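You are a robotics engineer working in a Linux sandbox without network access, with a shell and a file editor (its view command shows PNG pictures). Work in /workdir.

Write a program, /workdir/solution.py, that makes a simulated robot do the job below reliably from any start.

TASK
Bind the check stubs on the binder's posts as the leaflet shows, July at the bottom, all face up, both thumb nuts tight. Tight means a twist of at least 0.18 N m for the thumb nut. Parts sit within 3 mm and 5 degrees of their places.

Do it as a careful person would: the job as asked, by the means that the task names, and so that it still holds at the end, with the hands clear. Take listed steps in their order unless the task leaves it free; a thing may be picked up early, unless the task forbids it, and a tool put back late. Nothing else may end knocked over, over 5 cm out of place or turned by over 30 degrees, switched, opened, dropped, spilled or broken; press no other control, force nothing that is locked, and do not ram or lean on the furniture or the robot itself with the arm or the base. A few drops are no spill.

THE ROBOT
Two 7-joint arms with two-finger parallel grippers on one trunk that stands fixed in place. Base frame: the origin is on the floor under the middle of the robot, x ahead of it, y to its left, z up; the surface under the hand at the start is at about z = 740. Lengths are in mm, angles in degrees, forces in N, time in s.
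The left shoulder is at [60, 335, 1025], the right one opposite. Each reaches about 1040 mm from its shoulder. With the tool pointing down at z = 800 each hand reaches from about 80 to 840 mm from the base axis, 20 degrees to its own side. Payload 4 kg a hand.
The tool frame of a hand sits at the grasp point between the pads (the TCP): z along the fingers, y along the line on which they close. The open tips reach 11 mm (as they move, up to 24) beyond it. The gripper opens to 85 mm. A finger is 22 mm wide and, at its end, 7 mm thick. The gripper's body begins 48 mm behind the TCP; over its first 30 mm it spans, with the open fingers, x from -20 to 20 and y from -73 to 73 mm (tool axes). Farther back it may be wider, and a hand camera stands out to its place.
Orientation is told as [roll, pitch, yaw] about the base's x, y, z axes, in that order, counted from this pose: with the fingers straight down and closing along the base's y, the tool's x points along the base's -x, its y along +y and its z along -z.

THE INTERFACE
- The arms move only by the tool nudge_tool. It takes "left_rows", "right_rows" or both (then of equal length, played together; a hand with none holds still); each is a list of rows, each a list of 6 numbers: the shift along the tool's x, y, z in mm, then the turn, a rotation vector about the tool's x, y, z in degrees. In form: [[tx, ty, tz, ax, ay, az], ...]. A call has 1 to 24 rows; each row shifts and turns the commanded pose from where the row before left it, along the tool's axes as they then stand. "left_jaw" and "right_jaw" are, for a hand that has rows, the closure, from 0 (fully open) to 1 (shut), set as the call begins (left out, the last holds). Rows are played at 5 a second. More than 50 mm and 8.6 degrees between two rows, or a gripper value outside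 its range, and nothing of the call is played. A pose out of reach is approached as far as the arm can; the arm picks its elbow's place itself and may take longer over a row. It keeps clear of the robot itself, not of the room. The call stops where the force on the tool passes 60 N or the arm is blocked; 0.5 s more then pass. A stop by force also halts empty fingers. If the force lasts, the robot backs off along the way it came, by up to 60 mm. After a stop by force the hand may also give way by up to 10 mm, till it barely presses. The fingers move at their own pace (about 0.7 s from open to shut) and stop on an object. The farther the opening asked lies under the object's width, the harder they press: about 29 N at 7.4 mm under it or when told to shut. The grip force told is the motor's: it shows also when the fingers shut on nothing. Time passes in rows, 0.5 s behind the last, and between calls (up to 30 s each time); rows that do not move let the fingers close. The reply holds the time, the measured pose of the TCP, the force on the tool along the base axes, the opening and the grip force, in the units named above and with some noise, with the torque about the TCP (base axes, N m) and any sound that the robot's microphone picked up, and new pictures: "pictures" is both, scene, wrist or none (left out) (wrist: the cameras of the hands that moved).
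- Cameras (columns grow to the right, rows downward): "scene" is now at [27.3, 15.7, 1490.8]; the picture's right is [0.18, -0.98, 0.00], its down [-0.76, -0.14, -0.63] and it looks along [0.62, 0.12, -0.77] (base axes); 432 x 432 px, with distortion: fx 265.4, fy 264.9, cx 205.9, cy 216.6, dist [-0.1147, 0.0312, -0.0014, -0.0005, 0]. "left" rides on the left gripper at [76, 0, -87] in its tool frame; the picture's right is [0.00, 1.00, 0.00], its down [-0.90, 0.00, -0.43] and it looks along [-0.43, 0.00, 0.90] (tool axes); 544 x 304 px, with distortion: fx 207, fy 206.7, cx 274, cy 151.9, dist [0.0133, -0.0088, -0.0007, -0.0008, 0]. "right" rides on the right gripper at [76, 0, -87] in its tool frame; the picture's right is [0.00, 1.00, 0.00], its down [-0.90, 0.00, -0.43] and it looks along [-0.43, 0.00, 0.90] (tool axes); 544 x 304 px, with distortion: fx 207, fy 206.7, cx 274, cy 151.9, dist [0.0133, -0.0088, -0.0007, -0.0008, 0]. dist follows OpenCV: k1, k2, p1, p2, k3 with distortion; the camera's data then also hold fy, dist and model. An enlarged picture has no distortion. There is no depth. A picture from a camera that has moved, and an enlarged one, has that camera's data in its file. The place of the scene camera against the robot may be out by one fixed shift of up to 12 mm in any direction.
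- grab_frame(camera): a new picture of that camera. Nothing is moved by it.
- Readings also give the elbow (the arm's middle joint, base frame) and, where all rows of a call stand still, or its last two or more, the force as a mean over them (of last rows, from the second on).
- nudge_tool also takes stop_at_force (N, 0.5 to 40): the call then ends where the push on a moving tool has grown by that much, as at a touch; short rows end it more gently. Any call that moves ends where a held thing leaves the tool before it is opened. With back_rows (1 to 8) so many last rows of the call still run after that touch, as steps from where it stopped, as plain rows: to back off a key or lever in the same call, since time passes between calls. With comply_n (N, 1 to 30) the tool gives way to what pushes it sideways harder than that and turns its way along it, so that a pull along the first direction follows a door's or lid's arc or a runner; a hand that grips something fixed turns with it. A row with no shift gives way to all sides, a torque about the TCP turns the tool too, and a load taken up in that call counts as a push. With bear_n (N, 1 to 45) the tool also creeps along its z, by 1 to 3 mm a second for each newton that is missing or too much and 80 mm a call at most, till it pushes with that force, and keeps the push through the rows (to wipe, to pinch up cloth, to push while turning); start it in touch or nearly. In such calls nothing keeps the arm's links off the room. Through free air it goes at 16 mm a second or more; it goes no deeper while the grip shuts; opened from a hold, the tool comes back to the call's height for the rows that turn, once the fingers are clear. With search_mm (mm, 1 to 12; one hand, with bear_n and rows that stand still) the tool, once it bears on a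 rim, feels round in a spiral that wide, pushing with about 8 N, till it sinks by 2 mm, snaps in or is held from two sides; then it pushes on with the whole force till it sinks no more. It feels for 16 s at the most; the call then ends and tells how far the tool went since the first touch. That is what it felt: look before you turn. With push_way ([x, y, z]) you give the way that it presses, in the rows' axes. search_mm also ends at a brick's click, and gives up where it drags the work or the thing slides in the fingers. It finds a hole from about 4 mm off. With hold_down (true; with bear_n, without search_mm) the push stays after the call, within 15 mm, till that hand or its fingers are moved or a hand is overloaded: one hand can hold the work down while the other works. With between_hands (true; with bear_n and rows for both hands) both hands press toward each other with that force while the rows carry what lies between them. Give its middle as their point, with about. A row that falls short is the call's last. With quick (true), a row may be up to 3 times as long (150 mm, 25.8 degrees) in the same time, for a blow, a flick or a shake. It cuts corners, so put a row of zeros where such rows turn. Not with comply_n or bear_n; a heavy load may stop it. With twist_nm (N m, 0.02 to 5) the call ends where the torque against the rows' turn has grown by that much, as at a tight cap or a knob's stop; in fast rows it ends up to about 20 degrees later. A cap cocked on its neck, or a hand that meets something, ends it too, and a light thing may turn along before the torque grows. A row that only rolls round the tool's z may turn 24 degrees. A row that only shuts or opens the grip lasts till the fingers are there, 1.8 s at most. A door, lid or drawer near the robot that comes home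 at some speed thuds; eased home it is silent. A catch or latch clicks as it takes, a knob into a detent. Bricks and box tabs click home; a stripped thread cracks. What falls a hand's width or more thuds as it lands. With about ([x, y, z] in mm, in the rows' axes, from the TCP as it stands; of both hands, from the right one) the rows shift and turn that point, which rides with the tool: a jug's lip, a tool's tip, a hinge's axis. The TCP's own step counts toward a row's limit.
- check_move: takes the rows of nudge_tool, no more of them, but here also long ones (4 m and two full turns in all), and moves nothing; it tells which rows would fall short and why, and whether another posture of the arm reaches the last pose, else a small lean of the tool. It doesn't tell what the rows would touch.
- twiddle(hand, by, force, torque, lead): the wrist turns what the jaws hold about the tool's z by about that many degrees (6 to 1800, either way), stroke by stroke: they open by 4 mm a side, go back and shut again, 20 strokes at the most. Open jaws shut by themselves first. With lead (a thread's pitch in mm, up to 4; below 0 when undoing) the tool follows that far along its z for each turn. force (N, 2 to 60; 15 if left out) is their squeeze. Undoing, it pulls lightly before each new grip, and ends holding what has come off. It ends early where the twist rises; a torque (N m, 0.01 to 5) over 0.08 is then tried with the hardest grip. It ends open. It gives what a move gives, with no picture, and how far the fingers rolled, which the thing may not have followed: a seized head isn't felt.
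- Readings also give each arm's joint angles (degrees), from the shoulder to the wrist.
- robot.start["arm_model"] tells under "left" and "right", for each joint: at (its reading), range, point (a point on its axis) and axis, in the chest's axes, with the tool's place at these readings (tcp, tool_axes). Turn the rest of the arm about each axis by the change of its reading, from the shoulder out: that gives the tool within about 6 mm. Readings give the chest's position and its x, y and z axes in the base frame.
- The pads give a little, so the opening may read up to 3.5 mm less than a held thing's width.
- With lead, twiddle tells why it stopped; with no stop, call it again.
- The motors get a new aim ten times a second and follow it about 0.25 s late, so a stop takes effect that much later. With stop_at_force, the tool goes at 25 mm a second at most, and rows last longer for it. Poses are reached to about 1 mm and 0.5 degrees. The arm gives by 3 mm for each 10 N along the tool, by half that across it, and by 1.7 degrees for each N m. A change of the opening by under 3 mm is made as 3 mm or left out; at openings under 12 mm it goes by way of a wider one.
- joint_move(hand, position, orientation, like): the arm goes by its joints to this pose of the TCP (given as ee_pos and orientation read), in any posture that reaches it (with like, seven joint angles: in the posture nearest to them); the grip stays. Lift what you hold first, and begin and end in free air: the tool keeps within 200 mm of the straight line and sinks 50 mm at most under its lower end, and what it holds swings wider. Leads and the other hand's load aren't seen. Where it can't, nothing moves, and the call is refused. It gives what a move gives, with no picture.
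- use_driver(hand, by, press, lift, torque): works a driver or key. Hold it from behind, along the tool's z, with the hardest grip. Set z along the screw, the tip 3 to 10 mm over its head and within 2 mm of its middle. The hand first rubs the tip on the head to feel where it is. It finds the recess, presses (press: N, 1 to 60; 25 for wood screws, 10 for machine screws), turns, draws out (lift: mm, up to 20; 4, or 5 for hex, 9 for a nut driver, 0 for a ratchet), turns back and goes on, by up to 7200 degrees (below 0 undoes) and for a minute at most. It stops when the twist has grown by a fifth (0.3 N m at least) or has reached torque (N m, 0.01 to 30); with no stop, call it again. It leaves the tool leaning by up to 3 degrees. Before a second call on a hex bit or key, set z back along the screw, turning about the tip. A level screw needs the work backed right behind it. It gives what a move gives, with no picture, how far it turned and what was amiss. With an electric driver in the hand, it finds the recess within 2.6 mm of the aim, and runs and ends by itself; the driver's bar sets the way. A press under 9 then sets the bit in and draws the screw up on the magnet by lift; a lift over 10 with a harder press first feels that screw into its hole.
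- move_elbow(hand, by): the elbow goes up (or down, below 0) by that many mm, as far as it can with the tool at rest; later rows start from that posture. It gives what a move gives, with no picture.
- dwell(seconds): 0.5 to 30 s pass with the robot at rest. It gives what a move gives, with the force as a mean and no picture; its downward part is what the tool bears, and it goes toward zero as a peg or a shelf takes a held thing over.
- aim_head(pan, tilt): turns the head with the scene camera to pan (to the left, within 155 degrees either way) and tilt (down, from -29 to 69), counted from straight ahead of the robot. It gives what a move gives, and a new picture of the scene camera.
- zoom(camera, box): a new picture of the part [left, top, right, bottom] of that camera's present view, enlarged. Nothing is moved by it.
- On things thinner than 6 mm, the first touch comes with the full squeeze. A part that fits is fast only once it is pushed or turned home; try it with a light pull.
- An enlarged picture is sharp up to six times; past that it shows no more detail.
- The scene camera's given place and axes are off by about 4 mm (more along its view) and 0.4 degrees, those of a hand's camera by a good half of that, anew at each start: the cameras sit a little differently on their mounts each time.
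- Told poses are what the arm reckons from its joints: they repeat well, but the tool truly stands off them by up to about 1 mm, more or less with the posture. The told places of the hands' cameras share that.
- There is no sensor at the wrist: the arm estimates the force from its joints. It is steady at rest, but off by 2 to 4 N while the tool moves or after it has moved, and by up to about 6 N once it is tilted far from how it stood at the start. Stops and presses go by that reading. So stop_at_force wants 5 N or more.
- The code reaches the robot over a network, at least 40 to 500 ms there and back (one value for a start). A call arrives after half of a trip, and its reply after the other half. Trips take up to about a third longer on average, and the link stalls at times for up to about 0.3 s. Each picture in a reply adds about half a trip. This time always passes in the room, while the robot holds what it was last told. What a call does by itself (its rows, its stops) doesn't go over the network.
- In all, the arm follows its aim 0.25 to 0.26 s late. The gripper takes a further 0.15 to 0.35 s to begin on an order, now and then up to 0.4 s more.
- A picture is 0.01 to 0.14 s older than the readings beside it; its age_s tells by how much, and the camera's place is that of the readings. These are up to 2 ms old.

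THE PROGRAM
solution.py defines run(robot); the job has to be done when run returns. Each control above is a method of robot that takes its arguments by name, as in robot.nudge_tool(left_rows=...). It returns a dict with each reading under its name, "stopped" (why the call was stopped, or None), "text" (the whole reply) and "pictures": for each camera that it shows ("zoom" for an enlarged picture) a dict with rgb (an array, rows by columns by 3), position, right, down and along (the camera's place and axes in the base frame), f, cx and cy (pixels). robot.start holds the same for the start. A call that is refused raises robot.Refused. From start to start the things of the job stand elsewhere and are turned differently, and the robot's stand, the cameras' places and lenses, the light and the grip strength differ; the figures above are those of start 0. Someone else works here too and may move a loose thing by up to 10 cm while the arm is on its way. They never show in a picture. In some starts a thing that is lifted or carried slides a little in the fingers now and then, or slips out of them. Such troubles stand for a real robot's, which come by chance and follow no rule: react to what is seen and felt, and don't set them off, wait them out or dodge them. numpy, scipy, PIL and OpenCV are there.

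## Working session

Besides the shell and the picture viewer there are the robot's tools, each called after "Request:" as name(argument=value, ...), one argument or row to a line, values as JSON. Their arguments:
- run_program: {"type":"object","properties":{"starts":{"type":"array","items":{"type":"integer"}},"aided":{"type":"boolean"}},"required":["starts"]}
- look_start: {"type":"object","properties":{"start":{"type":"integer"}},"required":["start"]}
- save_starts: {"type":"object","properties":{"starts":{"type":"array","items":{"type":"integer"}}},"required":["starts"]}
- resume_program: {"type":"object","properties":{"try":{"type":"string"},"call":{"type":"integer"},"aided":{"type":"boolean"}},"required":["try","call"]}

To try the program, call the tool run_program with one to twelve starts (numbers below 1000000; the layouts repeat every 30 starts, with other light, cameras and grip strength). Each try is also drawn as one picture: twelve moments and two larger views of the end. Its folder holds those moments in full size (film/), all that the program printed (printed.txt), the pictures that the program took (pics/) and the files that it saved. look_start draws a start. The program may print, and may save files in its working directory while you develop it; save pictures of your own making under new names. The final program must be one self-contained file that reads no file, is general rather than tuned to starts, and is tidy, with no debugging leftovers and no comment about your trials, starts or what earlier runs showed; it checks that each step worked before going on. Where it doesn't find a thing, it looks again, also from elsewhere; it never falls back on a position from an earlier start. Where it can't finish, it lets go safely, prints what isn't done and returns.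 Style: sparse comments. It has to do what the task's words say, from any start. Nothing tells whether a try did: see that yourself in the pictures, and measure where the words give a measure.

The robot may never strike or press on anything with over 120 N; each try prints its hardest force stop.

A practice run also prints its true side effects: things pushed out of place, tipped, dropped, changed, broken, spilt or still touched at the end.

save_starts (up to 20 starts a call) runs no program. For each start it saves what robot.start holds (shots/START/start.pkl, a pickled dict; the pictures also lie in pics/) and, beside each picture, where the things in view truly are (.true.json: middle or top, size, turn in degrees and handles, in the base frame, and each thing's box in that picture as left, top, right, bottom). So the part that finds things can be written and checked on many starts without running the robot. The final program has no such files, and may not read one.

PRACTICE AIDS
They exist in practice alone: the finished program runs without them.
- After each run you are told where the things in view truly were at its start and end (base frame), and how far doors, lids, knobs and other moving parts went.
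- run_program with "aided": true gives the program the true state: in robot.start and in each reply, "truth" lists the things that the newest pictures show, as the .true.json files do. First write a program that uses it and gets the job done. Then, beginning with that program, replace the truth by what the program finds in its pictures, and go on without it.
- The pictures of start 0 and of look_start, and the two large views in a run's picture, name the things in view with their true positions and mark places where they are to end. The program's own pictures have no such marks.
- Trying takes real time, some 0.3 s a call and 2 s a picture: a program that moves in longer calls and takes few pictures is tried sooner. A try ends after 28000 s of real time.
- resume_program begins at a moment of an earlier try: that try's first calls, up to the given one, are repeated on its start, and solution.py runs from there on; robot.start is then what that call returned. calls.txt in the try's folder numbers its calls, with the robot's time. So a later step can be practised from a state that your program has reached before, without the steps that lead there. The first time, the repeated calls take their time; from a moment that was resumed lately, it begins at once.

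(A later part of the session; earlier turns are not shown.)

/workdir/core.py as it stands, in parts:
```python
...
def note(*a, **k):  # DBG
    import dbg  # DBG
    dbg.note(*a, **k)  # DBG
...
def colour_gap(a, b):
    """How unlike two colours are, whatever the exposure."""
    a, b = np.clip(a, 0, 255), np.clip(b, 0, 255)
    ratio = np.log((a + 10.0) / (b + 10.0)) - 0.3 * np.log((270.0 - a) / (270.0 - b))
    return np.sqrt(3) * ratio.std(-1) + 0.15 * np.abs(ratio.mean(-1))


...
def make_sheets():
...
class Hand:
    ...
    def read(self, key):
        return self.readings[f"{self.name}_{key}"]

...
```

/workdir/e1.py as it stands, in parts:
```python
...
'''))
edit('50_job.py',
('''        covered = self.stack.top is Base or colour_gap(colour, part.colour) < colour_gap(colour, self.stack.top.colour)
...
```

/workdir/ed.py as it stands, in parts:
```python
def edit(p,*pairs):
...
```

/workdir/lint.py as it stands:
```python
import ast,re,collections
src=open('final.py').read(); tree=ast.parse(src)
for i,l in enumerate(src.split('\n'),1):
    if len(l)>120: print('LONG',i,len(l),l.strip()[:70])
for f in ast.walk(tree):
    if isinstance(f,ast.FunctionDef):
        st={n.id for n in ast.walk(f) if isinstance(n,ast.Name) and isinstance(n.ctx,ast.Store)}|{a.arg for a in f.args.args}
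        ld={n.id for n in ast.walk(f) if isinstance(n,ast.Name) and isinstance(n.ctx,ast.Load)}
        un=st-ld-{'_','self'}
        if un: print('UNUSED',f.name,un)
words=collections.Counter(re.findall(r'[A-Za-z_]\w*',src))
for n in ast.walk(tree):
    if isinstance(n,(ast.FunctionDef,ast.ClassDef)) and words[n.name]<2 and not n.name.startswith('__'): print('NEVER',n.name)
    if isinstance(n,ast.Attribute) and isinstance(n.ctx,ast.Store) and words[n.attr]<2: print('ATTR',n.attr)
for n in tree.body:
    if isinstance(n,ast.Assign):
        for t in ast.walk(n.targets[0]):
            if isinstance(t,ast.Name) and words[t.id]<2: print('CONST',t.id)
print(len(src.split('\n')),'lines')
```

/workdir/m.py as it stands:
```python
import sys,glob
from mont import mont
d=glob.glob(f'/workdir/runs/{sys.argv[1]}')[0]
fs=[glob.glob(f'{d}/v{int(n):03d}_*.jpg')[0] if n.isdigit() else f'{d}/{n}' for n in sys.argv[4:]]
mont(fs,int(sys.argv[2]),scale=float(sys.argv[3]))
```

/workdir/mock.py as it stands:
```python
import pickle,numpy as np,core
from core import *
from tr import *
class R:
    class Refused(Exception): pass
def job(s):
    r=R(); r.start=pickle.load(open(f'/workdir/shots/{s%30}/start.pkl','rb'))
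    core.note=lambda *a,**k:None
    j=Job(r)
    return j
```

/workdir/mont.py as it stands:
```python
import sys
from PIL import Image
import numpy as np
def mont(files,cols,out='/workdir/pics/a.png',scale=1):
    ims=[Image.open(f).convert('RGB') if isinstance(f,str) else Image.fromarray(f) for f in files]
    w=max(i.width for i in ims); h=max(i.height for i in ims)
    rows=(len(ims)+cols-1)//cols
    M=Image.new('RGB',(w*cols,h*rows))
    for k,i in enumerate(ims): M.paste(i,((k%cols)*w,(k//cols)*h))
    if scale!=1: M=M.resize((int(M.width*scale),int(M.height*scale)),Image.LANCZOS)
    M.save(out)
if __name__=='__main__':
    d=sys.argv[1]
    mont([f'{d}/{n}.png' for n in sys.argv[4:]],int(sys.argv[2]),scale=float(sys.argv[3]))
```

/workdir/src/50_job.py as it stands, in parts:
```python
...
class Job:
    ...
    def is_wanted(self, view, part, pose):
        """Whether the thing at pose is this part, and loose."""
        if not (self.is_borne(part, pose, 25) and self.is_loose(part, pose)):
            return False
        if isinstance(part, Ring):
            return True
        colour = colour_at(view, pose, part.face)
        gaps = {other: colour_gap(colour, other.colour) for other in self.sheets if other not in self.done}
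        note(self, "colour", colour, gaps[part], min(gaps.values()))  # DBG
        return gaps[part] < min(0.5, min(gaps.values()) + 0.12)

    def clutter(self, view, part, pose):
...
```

```bash
cd /workdir && awk '$1>=590 && $1<=700 || $1==0' runs/044_start40/log.txt | grep -v '^ *0.0' | cut -c1-240 | head -40; grep -n "colour" runs/044_start40/log.txt | cut -c1-200 | head -30
```

```text
 593.3 seated [0.13 0.08 0.89 0.00 0.00 0.17] 0.97 [53.5 105.5 72.8] 0.18 1.15 v093
 593.3 RESULT ok Septem near 256 s 0 troubles 
 601.0 colour [45.9 50.0 61.3] 0.10 0.10 
 601.0 far third quarter divider [502.6 189.6 750.9 -91.7 1.36] v094
 601.0 colour [45.9 50.0 61.3] 0.10 0.10 
 603.9 near [502.4 188.8 753.4 -91.9 0.19] v095
 609.5 down -1.01 [1.50 1.70 -0.70] - 
 612.9 shut 54.0 16.9 [1.60 2.60 -1.30] 
 614.4 INJECT third quarter divider near 
 622.5 PRINT Trying again: injected 
 622.5 TROUBLE   TRUE [454.0 33.0 745.0 -80.0 9]
 632.3 seated [0.11 0.27 1.35 0.00 0.00 0.23] 0.88 [53.9 106.3 73.1] 0.50 0.17 v096
 634.5 tip [528.9 36.8 840.0 -78.5 0.00] 0.96 v097
 634.5 tip [544.9 -41.4 840.0 -78.5 0.00] 0.86 v098
 639.2 survey [2 0 1 3 1 1 1 2 1] v099
 653.9 colour [229.0 239.7 251.8] 0.26 0.17 
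 653.9 far third quarter divider [518.7 -186.4 749.5 -91.2 3.73] v100
 653.9 colour [229.0 239.7 251.8] 0.26 0.17 
 658.2 near [516.8 -186.2 752.6 -91.6 1.97] v101
 664.0 down -2.10 [0.90 0.10 1.00] - 
 667.4 shut 54.0 16.9 [1.90 -0.30 0.30] 
 673.5 tip [528.5 36.9 840.0 -78.4 0.00] 0.88 v102
 673.5 tip [544.6 -41.2 840.0 -78.4 0.00] 0.70 v103
 673.5 held [0.62 1.14 0.69 -0.00 0.04 -0.25] [0.93] v104
 676.5 held [0.12 0.08 0.06 -0.00 0.06 0.02] [0.89] v105
 676.5 miss 0.60 
 679.0 held [-0.32 -0.06 0.16 -0.00 -0.16 -0.03] [0.82] v106
 679.0 enter 0.30 4.35 [-0.17 0.03 -4.35 0.00 0.00 -0.17] [1.60 0.20 -0.10] 
 682.3 low 5.75 [2.90 1.50 0.60] 54.0 - 
 686.5 seated [0.46 0.03 1.21 0.00 0.00 0.23] 0.96 [149.1 159.3 173.9] 0.15 0.47 v107
 686.5 RESULT ok third  near 72 s 0 troubles 
 698.3 colour [188.2 99.8 56.1] 0.22 0.22 
 698.3 far October stubs [513.9 342.4 763.4 -93.9 0.40] v108
 698.3 colour [188.2 99.8 56.1] 0.22 0.22 
25:  65.2 colour [163.0 94.6 140.3] 0.17 0.17 
27:  65.2 colour [163.0 94.6 140.3] 0.17 0.17 
41: 113.0 colour [214.8 159.1 204.9] 0.16 0.16 
43: 113.0 colour [214.8 159.1 204.9] 0.16 0.16 
55: 150.6 colour [169.5 94.0 132.8] 0.14 0.14 
57: 150.6 colour [169.5 94.0 132.8] 0.14 0.14 
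73: 188.7 colour [199.7 181.1 79.8] 0.11 0.11 
75: 188.7 colour [199.7 181.1 79.8] 0.11 0.11 
89: 249.6 colour [245.5 229.0 113.5] 0.16 0.16 
91: 249.6 colour [245.5 229.0 113.5] 0.16 0.16 
98: 277.4 colour [205.2 186.3 80.9] 0.14 0.14 
100: 277.4 colour [205.2 186.3 80.9] 0.14 0.14 
120: 323.3 colour [61.8 120.4 85.1] 0.17 0.17 
122: 323.3 colour [61.8 120.4 85.1] 0.17 0.17 
157: 510.0 colour [111.1 192.5 132.4] 0.10 0.10 
159: 510.0 colour [111.1 192.5 132.4] 0.10 0.10 
168: 551.4 colour [67.0 129.6 91.4] 0.15 0.15 
170: 551.4 colour [67.0 129.6 91.4] 0.15 0.15 
186: 601.0 colour [45.9 50.0 61.3] 0.10 0.10 
188: 601.0 colour [45.9 50.0 61.3] 0.10 0.10 
201: 653.9 colour [229.0 239.7 251.8] 0.26 0.17 
203: 653.9 colour [229.0 239.7 251.8] 0.26 0.17 
219: 698.3 colour [188.2 99.8 56.1] 0.22 0.22 
221: 698.3 colour [188.2 99.8 56.1] 0.22 0.22 
235: 760.1 colour [247.8 166.1 99.3] 0.17 0.17 
237: 760.1 colour [247.8 166.1 99.3] 0.17 0.17 
248: 815.8 colour [185.3 100.1 58.4] 0.20 0.20 
250: 815.8 colour [185.3 100.1 58.4] 0.20 0.20 
267: 859.6 colour [86.8 141.4 211.5] 0.09 0.09 
269: 859.6 colour [86.8 141.4 211.5] 0.09 0.09 
```

```bash
cd /workdir && python3 m.py 044_start40 3 0.9 94 95 100 101 171 174 && echo ok
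```

```text
ok
```

View /workdir/pics/a.png

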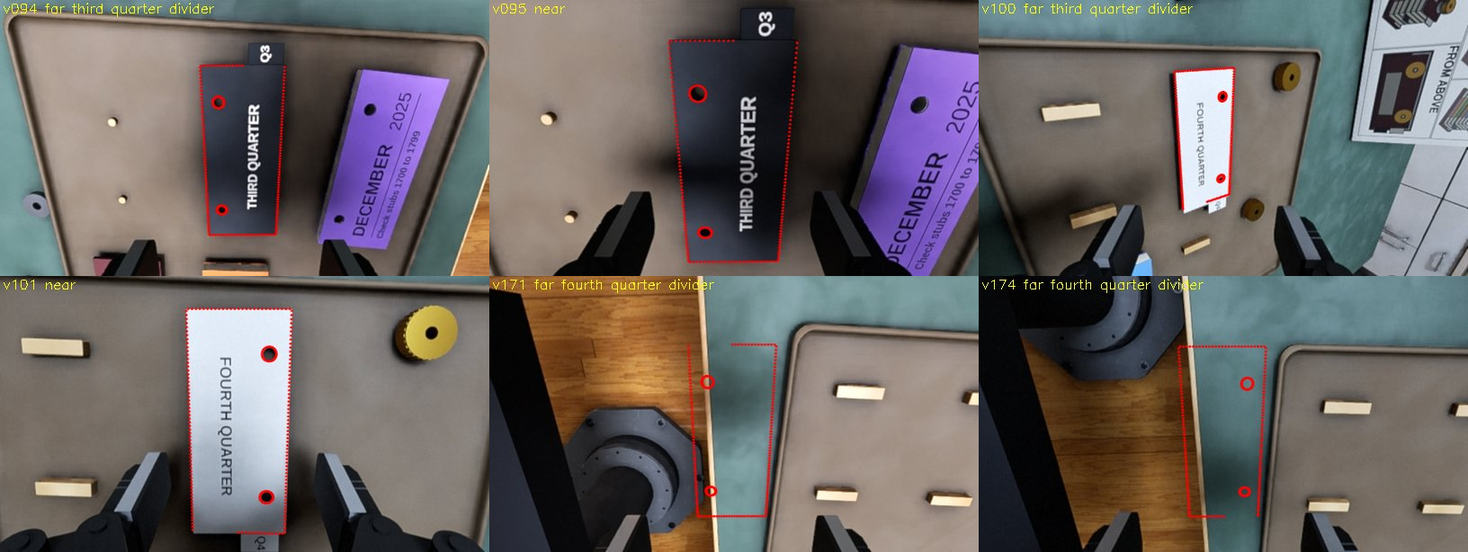

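```bash
cd /workdir && cat > t50.py <<'EOF'
import glob,re,numpy as np,collections
rows=collections.defaultdict(list)
for f in sorted(glob.glob('runs/0[2-4]*_start*/log.txt')):
    L=open(f).read().split('\n')
    for i,l in enumerate(L):
        m=re.match(r'\s*([\d.]+) far (.*?) \[',l)
        if m and i and ' colour ' in L[i-1]:
            n=[float(x) for x in re.findall(r'-?\d+\.?\d*',L[i-1])]
            if len(n)<6: continue
            # confirmed by near?
            nx=[x for x in L[i+1:i+8] if ' near ' in x]
            rows[m[2]].append((n[1],n[2],n[3],n[4],n[5],bool(nx and '[' in nx[0]),f.split('/')[1],l.split()[-1]))
for k,v in rows.items():
    ok=[x for x in v if x[3]<min(.5,x[4]+.12)]
    a=np.array([x[:5] for x in ok]); b=a[:,:3].mean(1)
    print(k,len(ok),'bright',np.percentile(b,[0,1,5,50,95,99,100]).round(),'gap',np.percentile(a[:,3],[50,95,100]),'excess',np.percentile(a[:,3]-a[:,4],[90,99,100]).round(2))
    for x in ok:
        if x[3]-x[4]>0.02 or 'third' in k and np.mean(x[:3])>110 or 'fourth' in k and np.mean(x[:3])<170: print('    ',x)
EOF
python3 t50.py
```

```text
July stubs 75 bright [101. 103. 110. 165. 225. 232. 237.] gap [0.13  0.213 0.27 ] excess [0.   0.08 0.08]
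     (176.9, 98.8, 123.8, 0.21, 0.14, True, '040_start11', 'v021')
     (194.7, 110.9, 136.6, 0.21, 0.17, True, '040_start11', 'v028')
     (177.7, 98.8, 123.2, 0.22, 0.14, True, '041_start112', 'v021')
     (178.4, 100.6, 124.0, 0.21, 0.13, True, '042_start112', 'v021')
     (217.1, 121.9, 149.0, 0.27, 0.25, True, '042_start9', 'v021')
August stubs 85 bright [ 90.  98. 102. 154. 198. 209. 209.] gap [0.13 0.26 0.33] excess [0. 0. 0.]
September stubs 94 bright [ 53.  56.  69.  97. 153. 178. 194.] gap [0.15 0.26 0.31] excess [0. 0. 0.]
third quarter divider 156 bright [ 21.  33.  38.  56.  96. 111. 240.] gap [0.13   0.2425 0.32  ] excess [0.   0.   0.09]
     (101.1, 108.3, 126.3, 0.05, 0.05, True, '040_start8', 'v095')
     (229.0, 239.7, 251.8, 0.26, 0.17, True, '044_start40', 'v100')
     (100.7, 105.9, 125.2, 0.06, 0.06, True, '044_start49', 'v084')
October stubs 94 bright [ 70.  70.  72. 109. 146. 178. 200.] gap [0.23 0.36 0.44] excess [0. 0. 0.]
November stubs 123 bright [ 81.  85. 100. 139. 207. 227. 232.] gap [0.15  0.318 0.49 ] excess [0. 0. 0.]
December stubs 102 bright [ 76.  79.  90. 130. 178. 198. 217.] gap [0.2    0.2995 0.45  ] excess [0. 0. 0.]
fourth quarter divider 124 bright [123. 156. 173. 220. 254. 255. 255.] gap [0.11   0.2385 0.31  ] excess [0. 0. 0.]
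     (162.6, 169.6, 173.8, 0.13, 0.13, True, '040_start5', 'v301')
     (149.3, 156.4, 157.4, 0.17, 0.17, True, '040_start5', 'v342')
     (166.2, 169.5, 159.3, 0.25, 0.25, True, '041_start112', 'v077')
     (160.6, 163.5, 154.0, 0.25, 0.25, True, '042_start112', 'v077')
     (153.4, 162.9, 170.1, 0.15, 0.15, True, '044_start30', 'v170')
     (126.0, 124.0, 118.5, 0.31, 0.31, True, '044_start36', 'v172')
cover 126 bright [ 29.  31.  38.  71. 112. 133. 143.] gap [0.13 0.24 0.32] excess [0. 0. 0.]
```

```bash
cd /workdir && cat >> t50.py <<'EOF'
import core
S=core.make_sheets()
print('--- confusion: true B passes as A')
for j,B in enumerate(S):
    ok=[x for x in rows[B.name] if x[3]<min(.5,x[4]+.12) and x[5] and not(B.name[:5]=='third' and x[0]>200)]
    C=np.array([x[:3] for x in ok])
    for i,A in enumerate(S[:j]):
        g=np.array([core.colour_gap(C,s.colour) for s in S[i:]])
        ex=g[0]-g.min(0)
        p=(g[0]<.5)&(ex<.12); p2=p&(C.mean(1)<1.5*np.mean(A.colour))
        if p.any(): print(B.name,'as',A.name,p.sum(),p2.sum(),'of',len(C),'strict',(p2&(ex<1e-6)).sum(),'bright',C[p2].mean(1).round()[:12],ex[p2].round(2)[:12])
EOF
python3 t50.py | sed -n '/confusion/,$p'
```

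```text
--- confusion: true B passes as A
fourth quarter divider as third quarter divider 24 1 of 123 strict 1 bright [123.] [0.]
```

```bash
cd /workdir && python3 - <<'EOF'
from ed import edit
edit('50_job.py',("""        return gaps[part] < min(0.5, min(gaps.values()) + 0.12)
""","""        # The dividers have much the same hue and differ in lightness.
        return gaps[part] < min(0.5, min(gaps.values()) + 0.12) and colour.sum() < 1.5 * sum(part.colour)
"""))
EOF
python3 sh.py 044_start30 1100 2900 | cut -c1-400; grep -n "missed\|SHORT" runs/044_start30/log.txt | cut -c1-260 | head
```

```text
low RESULT ok Decemb late 109 s 1 troubles n160[463 -101 754 -84 1] down-2.1 shut54.0 INJECT fourth quarter divider beside T[567 37 747 -113 5]
1148 S165 f166- f168- S169 n171[570 42 748 -112 5] RUB172[38 92] short-2.0STOP T[579 82 747 -112 5]
1265 n178[582 88 748 -112 5] RUB179[28 70] short-1.5STOP T[581 97 747 -110 5]
1303 n188[584 103 748 -110 4] RUB189[25 71] short-1.3STOP T[586 120 747 -107 5]
1361 n197[589 126 748 -106 5] RUB198[28 96] short-1.8STOP T[588 128 747 -106 5]
1417 f203- n205[591 134 748 -105 4] RUB206[20 72] short-2.7STOP T[589 132 747 -105 5]
1463 n212[592 139 747 -105 5] RUB213[31 -26] short-0.4 T[596 126 747 -105 5]
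1502 n218[599 132 748 -105 4] RUB219[-26 -97] short3.2 T[567 37 751 -107 4]
1544 n227[569 43 752 -107 5] down0.8 shut54.0 set n229[457 -101 751 97 10] down3.4 shut53.2 set n231[456 -101 751 96 9] down2.5 shut53.2 low RESULT ok fourth beside 562 s 7 troubles n239[551 452 755 -91 1] down-1.4 shut56.0 INJECT cover beside T[457 162 748 -104 5]
1734 S244 n246[458 162 750 -104 5] RUB247[-24 -97] short-0.9STOP T[453 145 742 -103 0]
1794 f251- n253[454 145 744 -103 1] RUB254[-55 0] short-0.1 T[403 144 742 -102 0]
1840 n259[404 144 743 -102 0] down4.7 shut56.0 set n261[360 292 754 -94 1] down-1.9 shut56.0 low RESULT ok cover beside 185 s 2 troubles S268 n270[589 392 750 0 2] down0.6 shut20.8 INJECT washer beside T[472 149 743 -21 0]
1954 n274[554 365 750 0 1] down0.0 shut19.6 RESULT ok washer beside 38 s 0 troubles INJECT washer way T[472 149 743 -21 0]
1989 S277 n279[472 149 747 0 1] down-0.0 shut0.0 T[476 147 743 -23 0]
2038 n284[476 148 748 0 2] down-1.0 shut0.0 T[479 146 743 -23 0]
2074 n289[479 146 746 0 1] RUB290[-15 3] short0.2 T[477 146 745 -23 13]
2117 n294[] n296[545 334 756 -96 19] down-2.4 shut20.8 set n298[453 291 749 -104 2] down1.2 shut20.8 low RESULT ok washer way 221 s 3 troubles S304 n306[478 146 748 -0 3] down-0.8 shut0.0 T[479 145 743 -24 0]
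2245 n310[479 146 748 -0 2] down-1.0 shut0.0 T[479 144 743 -23 0]
2279 n314[479 144 746 0 1] RUB315[-15 3] short0.1 T[477 145 745 -23 12]
2319 n319[] S320 n322[] f323- f324- f325- S326 f327- f328- f329- S330 n332[] f333- f334- n336[] S337 n339[] f340- f341- f342- S343 f344- f345- S346 f347- f348- n350[] n352[] f353- "washer is not to be seen" T[477 145 743 -22 0]
2601 S356 n358[] f359- f360- f361- S362 f363- f364- f365- S366 n368[] f369- f370- f371- S372 n374[] f375- f376- f377- S378 f379- f380- S381 f382- f383- f384- f385- "washer is not to be seen" T[477 145 743 -22 0]
2852 RESULT FAILED washer none 653 s 5 troubles "Stopped: washer is not to be seen" "Not done: putting on washer" "Not done: putting on thumb nut" "Not done: putting on thumb nut" "Not done: tightening a thumb nut" "Not done: tightening a thumb nut"
50: 158.9 missed [442.2 128.2 890.0 145.6 0.14] 174.0 [-1.43 -0.49 3.60 0.00 -0.10 -0.10]  | left joints allow a turn about the tool's z of: [230.0, -240.0]
273: 858.4 missed [402.5 92.5 774.7 140.7 0.10] 176.0 [3.77 -0.44 0.10 0.10 0.30 0.00]  | left joints allow a turn about the tool's z of: [230.0, -240.0]
331:1064.0 missed [415.7 128.1 781.0 147.8 0.10] 178.0 [1.68 -1.17 6.40 0.10 0.10 -0.00]  | left joints allow a turn about the tool's z of: [240.0, -240.0]
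532:1684.7 missed [512.7 123.3 838.0 -103.9 17.6] 148.0 [1.17 0.66 -3.69 0.08 -0.01 0.08]  | right joints allow a turn about the tool's z of: [250.0, -190.0]
534:1687.6 missed [513.3 123.2 838.0 -103.9 17.6] 148.0 [1.67 0.03 -3.55 0.31 0.26 -0.37]  | right joints allow a turn about the tool's z of: [250.0, -190.0]
536:1690.4 missed [512.1 123.5 838.0 -103.9 17.6] 148.1 [1.18 0.94 -3.64 -0.29 0.10 -0.00]  | right joints allow a turn about the tool's z of: [250.0, -190.0]
538:1693.3 missed [512.6 122.8 838.0 -103.9 17.6] 148.0 [1.28 0.03 -3.55 0.35 0.07 0.19]  | right joints allow a turn about the tool's z of: [250.0, -190.0]
540:1696.2 missed [512.9 123.9 838.0 -103.9 17.6] 148.0 [0.47 0.67 -3.77 0.23 -0.08 -0.13]  | right joints allow a turn about the tool's z of: [250.0, -190.0]
542:1701.7 missed [512.3 115.6 890.0 -104.2 0.00] 149.1 [-0.71 0.93 8.50 -0.90 0.10 0.00]  | right joints allow a turn about the tool's z of: [220.0, -170.0]
683:2039.7 missed [461.5 152.9 890.0 160.7 27.1] 185.2 [0.00 -0.00 0.00 0.00 -0.00 0.00]  | left joints allow a turn about the tool's z of: [270.0, -250.0] | stopped in row 3 (left hand): the held thing left the tool; the commanded pose is now the measured one
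```

```bash
cd /workdir && python3 sh.py 044_start49 1900 2400 | cut -c1-400; echo; python3 sh.py 044_start44 850 1200 | cut -c1-400; echo;  python3 sh.py 044_start42 1650 2500 | cut -c1-300
```

```text
S264 n266[345 221 751 0 1] down-0.3 shut19.6 INJECT washer way "stopped in row 5 (left hand): held thing" T[280 321 754 93 90]
1942 S269 f270- f271- f272- S273 f274- f275- f276- S277 f278- f279- f280- S281 f282- f283- f284- S285 f286- f287- f288- S289 f290- f291- f292- "washer is not to be seen" T[280 322 754 93 90]
2117 S295 f296- f297- f298- S299 f300- f301- f302- S303 f304- f305- f306- S307 f308- f309- f310- S311 f312- f313- f314- S315 f316- f317- f318- f319- "washer is not to be seen" T[280 322 754 93 90]
2318 RESULT FAILED washer way 389 s 2 troubles "Stopped: washer is not to be seen" "Not done: putting on washer" "Not done: putting on thumb nut" "Not done: putting on thumb nut" "Not done: tightening a thumb nut" "Not done: tightening a thumb nut"

low RESULT ok third  near 336 s 5 troubles n121[569 400 762 -89 1] down-0.7 shut54.0 INJECT October stubs sight T[523 -4 767 6 90]
900 S126 S127 S128 S129 S131 S132 "October stubs is not to be seen" T[523 -4 767 6 90]
1008 S136 S137 S138 S139 n141[] S142 S143 "October stubs is not to be seen" T[523 -4 767 6 90]
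1126 RESULT FAILED Octobe sight 243 s 2 troubles "Stopped: October stubs is not to be seen" "Not done: putting on October stubs" "Not done: putting on November stubs" "Not done: putting on December stubs" "Not done: putting on divider" "Not done: putting on cover" "Not done: putting on washer" "Not done: putting on washer" "Not done: putting on thumb nut" "Not done: putting on thumb nut" "Not done

n271[559 342 749 0 2] down1.1 shut20.8 RESULT ok washer way 33 s 0 troubles INJECT washer beside T[489 123 747 71 27]
1670 S274 n276[488 123 750 -80 25] RUB277[-9 24] short0.6 T[485 126 746 73 19]
1718 n281[504 121 746 -79 1] down8.8 T[485 126 746 70 19]
1740 n286[505 121 746 0 1] down6.6 T[485 125 743 68 0]
1764 n291[505 121 748 -0 8] RUB292[20 35] short-1.1 T[485 125 743 68 0]
1799 n297[505 121 746 -0 1] down6.3 T[485 124 743 68 0]
1824 n302[485 124 746 0 0] down5.2 T[485 124 743 68 0]
1854 n306[485 124 748 -0 4] RUB307[-19 16] short-1.0 T[]
1886 n312[480 126 746 -0 1] down3.4 shut0.0 T[481 124 743 66 0]
1915 n317[481 124 748 0 9] T[480 124 743 66 0]
1942 n321[481 124 749 0 9] RUB322[14 38] short-1.7 T[482 125 743 68 0]
1974 n327[482 125 745 0 1] down7.5 T[482 125 743 68 0]
2003 n331[482 126 748 -0 8] down-0.3 shut0.0 T[482 120 743 78 0]
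2031 n335[506 121 747 -0 2] RUB336[7 39] short-0.7 T[482 120 743 78 0]
2071 n340[506 123 745 0 1] down1.4 shut0.0 T[482 120 743 78 0]
2101 n344[504 118 747 -0 8] down6.9 T[]
2126 n348[505 118 747 0 2] RUB349[38 14] short-0.8 T[482 120 743 78 0]
2164 n353[512 118 746 0 1] down1.3 shut0.0 T[480 120 743 80 0]
2192 n357[512 117 746 0 1] down4.3 shut0.0 T[480 120 743 79 0]
2218 n361[511 118 750 0 2] RUB362[0 40] short-3.6 T[480 120 743 79 0]
2251 n366[480 120 746 0 1] down15.7 T[480 120 743 79 0]
2272 n370[480 121 748 0 8] down13.2 T[480 120 743 79 0]
2294 n374[480 120 747 0 1] RUB375[-52 19] short-0.1 T[472 121 743 78 0]
2332 n380[472 120 745 0 1] down1.7 shut0.0 T[473 119 743 75 0]
2366 n385[473 119 747 -0 1] down3.8 shut0.0 T[473 119 743 77 0]
2396 n390[473 120 746 -0 2] RUB391[0 40] short0.1 RESULT FAILED washer beside 776 s 25 troubles "Stopped: too many tries" "Not done: putting on washer" "Not done: putting on washer" "Not done: putting on thumb nut" "Not done: putting on thumb nut" "Not done: tightening a thumb nut" "Not done: tighte
```

```bash
cd /workdir && awk '$1>=1100 && $1<=1310' runs/044_start30/log.txt | grep -v " locate \|looks" | cut -c1-250 | grep "drag\|slid\|TROUBLE"; ls runs/044_start44 | head -3; ls runs/044_start44/v12[4-9]* runs/044_start44/v13[0-3]*; python3 - <<'EOF'
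import cv2,glob,numpy as np
fs=[sorted(glob.glob(f'/workdir/runs/044_start44/v{n}_*.jpg'))[0] for n in (126,127,128,129)]
ims=[]
for f in fs:
    im=cv2.imread(f); print(f,im.shape); ims.append(cv2.resize(im,(720,int(720*im.shape[0]/im.shape[1]))))
h=max(i.shape[0] for i in ims); ims=[np.pad(i,((0,h-i.shape[0]),(0,0),(0,0))) for i in ims]
cv2.imwrite('/workdir/pics/a.png',np.vstack([np.hstack(ims[:2]),np.hstack(ims[2:])]))
EOF
```

```text
1147.7 TROUBLE   TRUE [567.0 37.0 747.0 -113.0 5]
1248.5 drag [570.3 42.0 747.8 -112.4 4.79] [38.2 92.4 0.00] 5.30 [536.2 -40.6 772.0 -22.4 0.00] 10.0 True v172
1265.3 slid -2.02 [553.1 1.60 770.5 -22.6 0.28] [-0.50 2.10 0.00] stopped in row 12 (left hand): the force on the tool changed by as much as was asked; the  
1265.3 TROUBLE   TRUE [579.0 82.0 747.0 -112.0 5]
1287.2 drag [582.0 88.0 747.7 -111.6 4.55] [27.6 69.7 0.00] 2.70 [549.1 4.86 771.5 158.4 0.00] 10.0 True v179
1303.1 slid -1.48 [555.4 19.5 770.3 158.3 0.32] [-0.10 1.80 -0.60] stopped in row 6 (left hand): the force on the tool changed by as much as was asked; the c 
1303.1 TROUBLE   TRUE [581.0 97.0 747.0 -110.0 5]
calls.txt
film
film.png
runs/044_start44/v124_tip.jpg
runs/044_start44/v124_tip.pkl
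runs/044_start44/v125_seated.jpg
runs/044_start44/v125_seated.pkl
runs/044_start44/v126_survey.jpg
runs/044_start44/v126_survey.pkl
runs/044_start44/v127_survey.jpg
runs/044_start44/v127_survey.pkl
runs/044_start44/v128_survey.jpg
runs/044_start44/v128_survey.pkl
runs/044_start44/v129_survey.jpg
runs/044_start44/v129_survey.pkl
runs/044_start44/v130_far.jpg
runs/044_start44/v130_far.pkl
runs/044_start44/v131_survey.jpg
runs/044_start44/v131_survey.pkl
runs/044_start44/v132_survey.jpg
runs/044_start44/v132_survey.pkl
runs/044_start44/v133_seated.jpg
runs/044_start44/v133_seated.pkl
/workdir/runs/044_start44/v126_survey.jpg (836, 1519, 3)
/workdir/runs/044_start44/v127_survey.jpg (458, 925, 3)
/workdir/runs/044_start44/v128_survey.jpg (449, 956, 3)
/workdir/runs/044_start44/v129_survey.jpg (558, 928, 3)
```

View /workdir/pics/a.png

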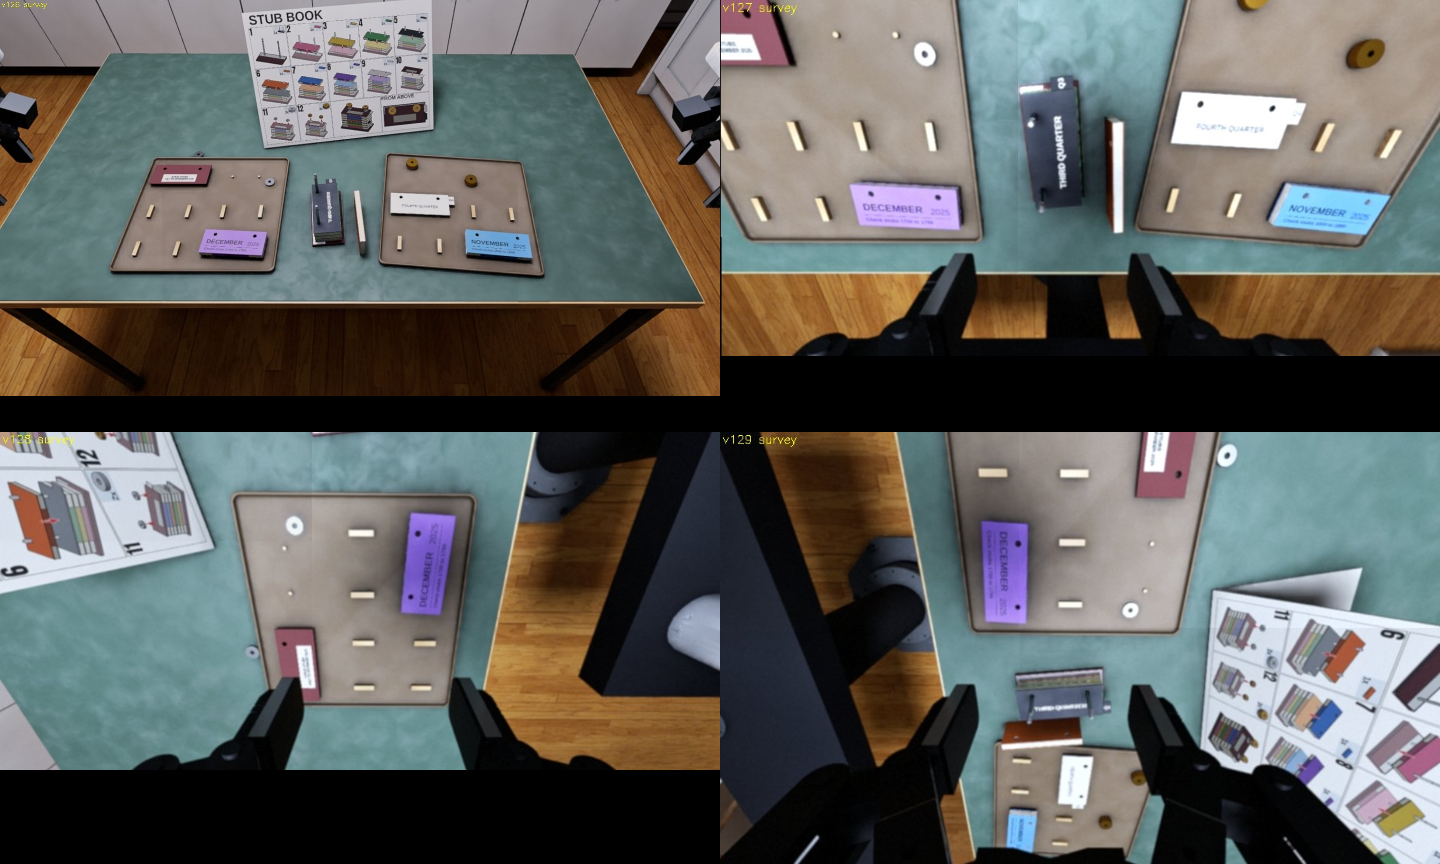

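```bash
cd /workdir && grep -n "lightness" -A1 src/50_job.py && python3 build.py && python3 lint.py; wc -l final.py; cat stub_inject.py; cat stub_plain.py
```

```text
327:        # The dividers have much the same hue and differ in lightness.
328-        return gaps[part] < min(0.5, min(gaps.values()) + 0.12) and colour.sum() < 1.5 * sum(part.colour)
UNUSED edges {'view', 'pose'}
UNUSED ways_to_lie {'view'}
1844 lines
1843 final.py
import sys; sys.path.insert(0,'/workdir')
import core, inject
def plan(rng,part):
    n=2 if isinstance(part,core.Ring) else 1
    return [str(k) for k in rng.choice(['late','way','near','sight','beside'],n)]
def run(robot):
    inject.arm(robot,plan,tighten=False)
    core.run(robot)
import sys; sys.path.insert(0,'/workdir')
import core
def run(robot):
    job=core.Job(robot)
    import builtins
    def p(*a):
        builtins.print(*a); core.note(job,'PRINT',*a)
    core.print=p
    try:
        job.run()
    except (core.Trouble, robot.Refused) as trouble:
        job.give_up(trouble)
```

```bash
cd /workdir && cat t10.py t32.py; cat m.py; ls runs/044_start49 | sed -n '/v26[6-9]/p;/v27/p' | grep jpg | tr '\n' ' '; awk '$1>=1939 && $1<=2120' runs/044_start49/log.txt | grep " rings " | cut -c1-300
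```

```text
import pickle,numpy as np,core,glob,re,sys
from core import *
from PIL import Image
from mont import mont
def load(d,n):
    p,fix,ps=pickle.load(open(glob.glob(f'runs/{d}/v{n:03d}_*.pkl')[0],'rb')); return View(p,fix),ps
C=[('029_start2',(159,176,177,179,180),(495,137,743)),('029_start2',(183,187,188,190,191),(466,-3,753)),('029_start4',(218,220,221,222,223),(631,-15,829)),('029_start5',(196,199,202,205,207),(609,231,751)),('029_start7',(185,188,189,191,193),(602,-256,756))]
if __name__=='__main__':
  out=[]
  for d,ns,p in C:
    for n in ns:
        view,_=load(d,n)
        im,seen=view.patch(level(*p,-90),55,0.55)
        out.append(np.uint8(np.clip(im*seen[...,None],0,255))[::-1])
  mont(out,5)
import time
from mock import *
from t10 import load
from mont import mont
from viz import over
import dbg
def setup(s,k):
    j=job(s); T=truth(s%30)
    g=lambda n:[t for t in T if t['name'].startswith(n)][0]
    b=g('binder back'); j.binder=level(*b['centre'][:2],840,b['yaw'])@shift(0,16)
    j.leaflet=level(b['centre'][0]+200,b['centre'][1],740,-90)
    for i,sh in enumerate(j.sheets):
        t=g(dbg.NAMES[sh.name[:4]]); sh.home=level(*t['centre'][:2],752,t['yaw'])
        if i<=k: j.lifted.add(sh)
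        if i<k: j.done.append(sh); j.stack=j.stack.plus(sh,None)
    return j
if __name__=='__main__':
  out=[]
  for run,s,k,ns in (('033_start32',32,7,(114,125,130)),('033_start27',27,3,(96,)),('033_start31',31,5,(103,105))):
    for n in ns:
        j=setup(s,k); part=j.sheets[k]
        view,ps=load(run,n); t=time.time(); pose=locate([view],part,ps[0],34)
        print(run,n,'%.1fs'%(time.time()-t),dbg.fmt(pose))
        if pose is None: continue
        hand=j.nearest(pose); hand.aim=view.told@inv(hand.mount)
        up=upper_side(part,pose)
        tool=j.best_grip(hand,part,up,j.clutter(view,part,up))
        g=inv(up)@tool
        print('   wanted',j.is_wanted(view,part,pose),'printed',is_printed(view,pose),'row',np.round(up[2,:3],2),'tool',dbg.fmt(tool),'wind %.0f'%hand.winding(tool),'grip',np.round(g[:3,3]),'pitch %.0f'%tilt_of(g),'cam over plane %.0f'%apply(g,(100,0,-80))[2],'room %.1f'%j.room(apply(tool,hull(part.gape))))
        out.append(over(view,[(pose,part.outline),(tool,np.stack([fingertips(part.gape)]*2,1))]))
  mont(out,3)
import sys,glob
from mont import mont
d=glob.glob(f'/workdir/runs/{sys.argv[1]}')[0]
fs=[glob.glob(f'{d}/v{int(n):03d}_*.jpg')[0] if n.isdigit() else f'{d}/{n}' for n in sys.argv[4:]]
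mont(fs,int(sys.argv[2]),scale=float(sys.argv[3]))
v266_near.jpg v267_seated.jpg v268_sight.jpg v269_survey.jpg v270_far.jpg v271_far.jpg v272_far.jpg v273_survey.jpg v274_far.jpg v275_far.jpg v276_far.jpg v277_survey.jpg v278_far.jpg v279_far.jpg 1953.1 rings [[[414.7 42.7 827.5] 0] [[573.1 -209.3 758.0] 0] [[589.1 528.4 758.0] 0] [[779.7 540.9 758.0] 0]] 
1953.1 rings [[[511.0 -233.0 756.0] 0.84] [[529.0 -140.0 756.0] 0.81] [[369.9 68.2 835.5] 0.63] [[506.2 -231.2 758.0] 0]] 
1988.2 rings [[[332.4 531.4 758.0] 0] [[345.4 480.2 758.0] 0] [[264.4 124.4 758.0] 0] [[227.3 -35.7 758.0] 0]] 
1988.2 rings [[[528.0 -141.0 756.0] 0.87] [[510.0 -233.0 756.0] 0.84] [[510.0 -228.1 758.0] 0] [[526.9 -137.5 758.0] 0]] 
2010.6 rings [[[234.4 232.5 758.0] 0] [[703.9 330.1 758.0] 0] [[575.9 168.4 758.0] 0] [[596.5 159.4 758.0] 0]] 
2010.6 rings [] 
2042.3 rings [[[394.4 48.1 758.0] 0] [[351.8 46.9 758.0] 0] [[265.0 193.1 758.0] 0] [[411.0 44.8 827.5] 0]] 
2042.3 rings [[[526.0 -143.0 756.0] 0.80] [[509.0 -236.0 756.0] 0.79] [[509.4 -226.2 758.0] 0] [[526.2 -135.0 758.0] 0]] 
2072.5 rings [[[526.0 -140.0 748.0] 0.51] [[507.0 -235.0 748.0] 0.51] [[526.2 -140.0 758.0] 0] [[633.3 -464.5 758.0] 0]] 
2072.5 rings [[[508.0 -233.0 756.0] 0.90]] 
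2097.6 rings [[[509.0 -231.0 748.0] 0.55] [[527.0 -136.0 748.0] 0.54] [[679.2 -357.4 758.0] 0] [[250.0 -145.6 758.0] 0]] 
2097.6 rings [[[527.0 -140.0 756.0] 0.87] [[510.0 -232.0 756.0] 0.85]] 
```

```bash
cd /workdir && cp final.py solution.py && cp final.py solution_v5.py && rm -rf src_v5 && cp -r src src_v5 && grep -c "DBG\|note(" solution.py; python3 -c "import ast;ast.parse(open('solution.py').read())" && echo parsed
```

```text
0
parsed
```

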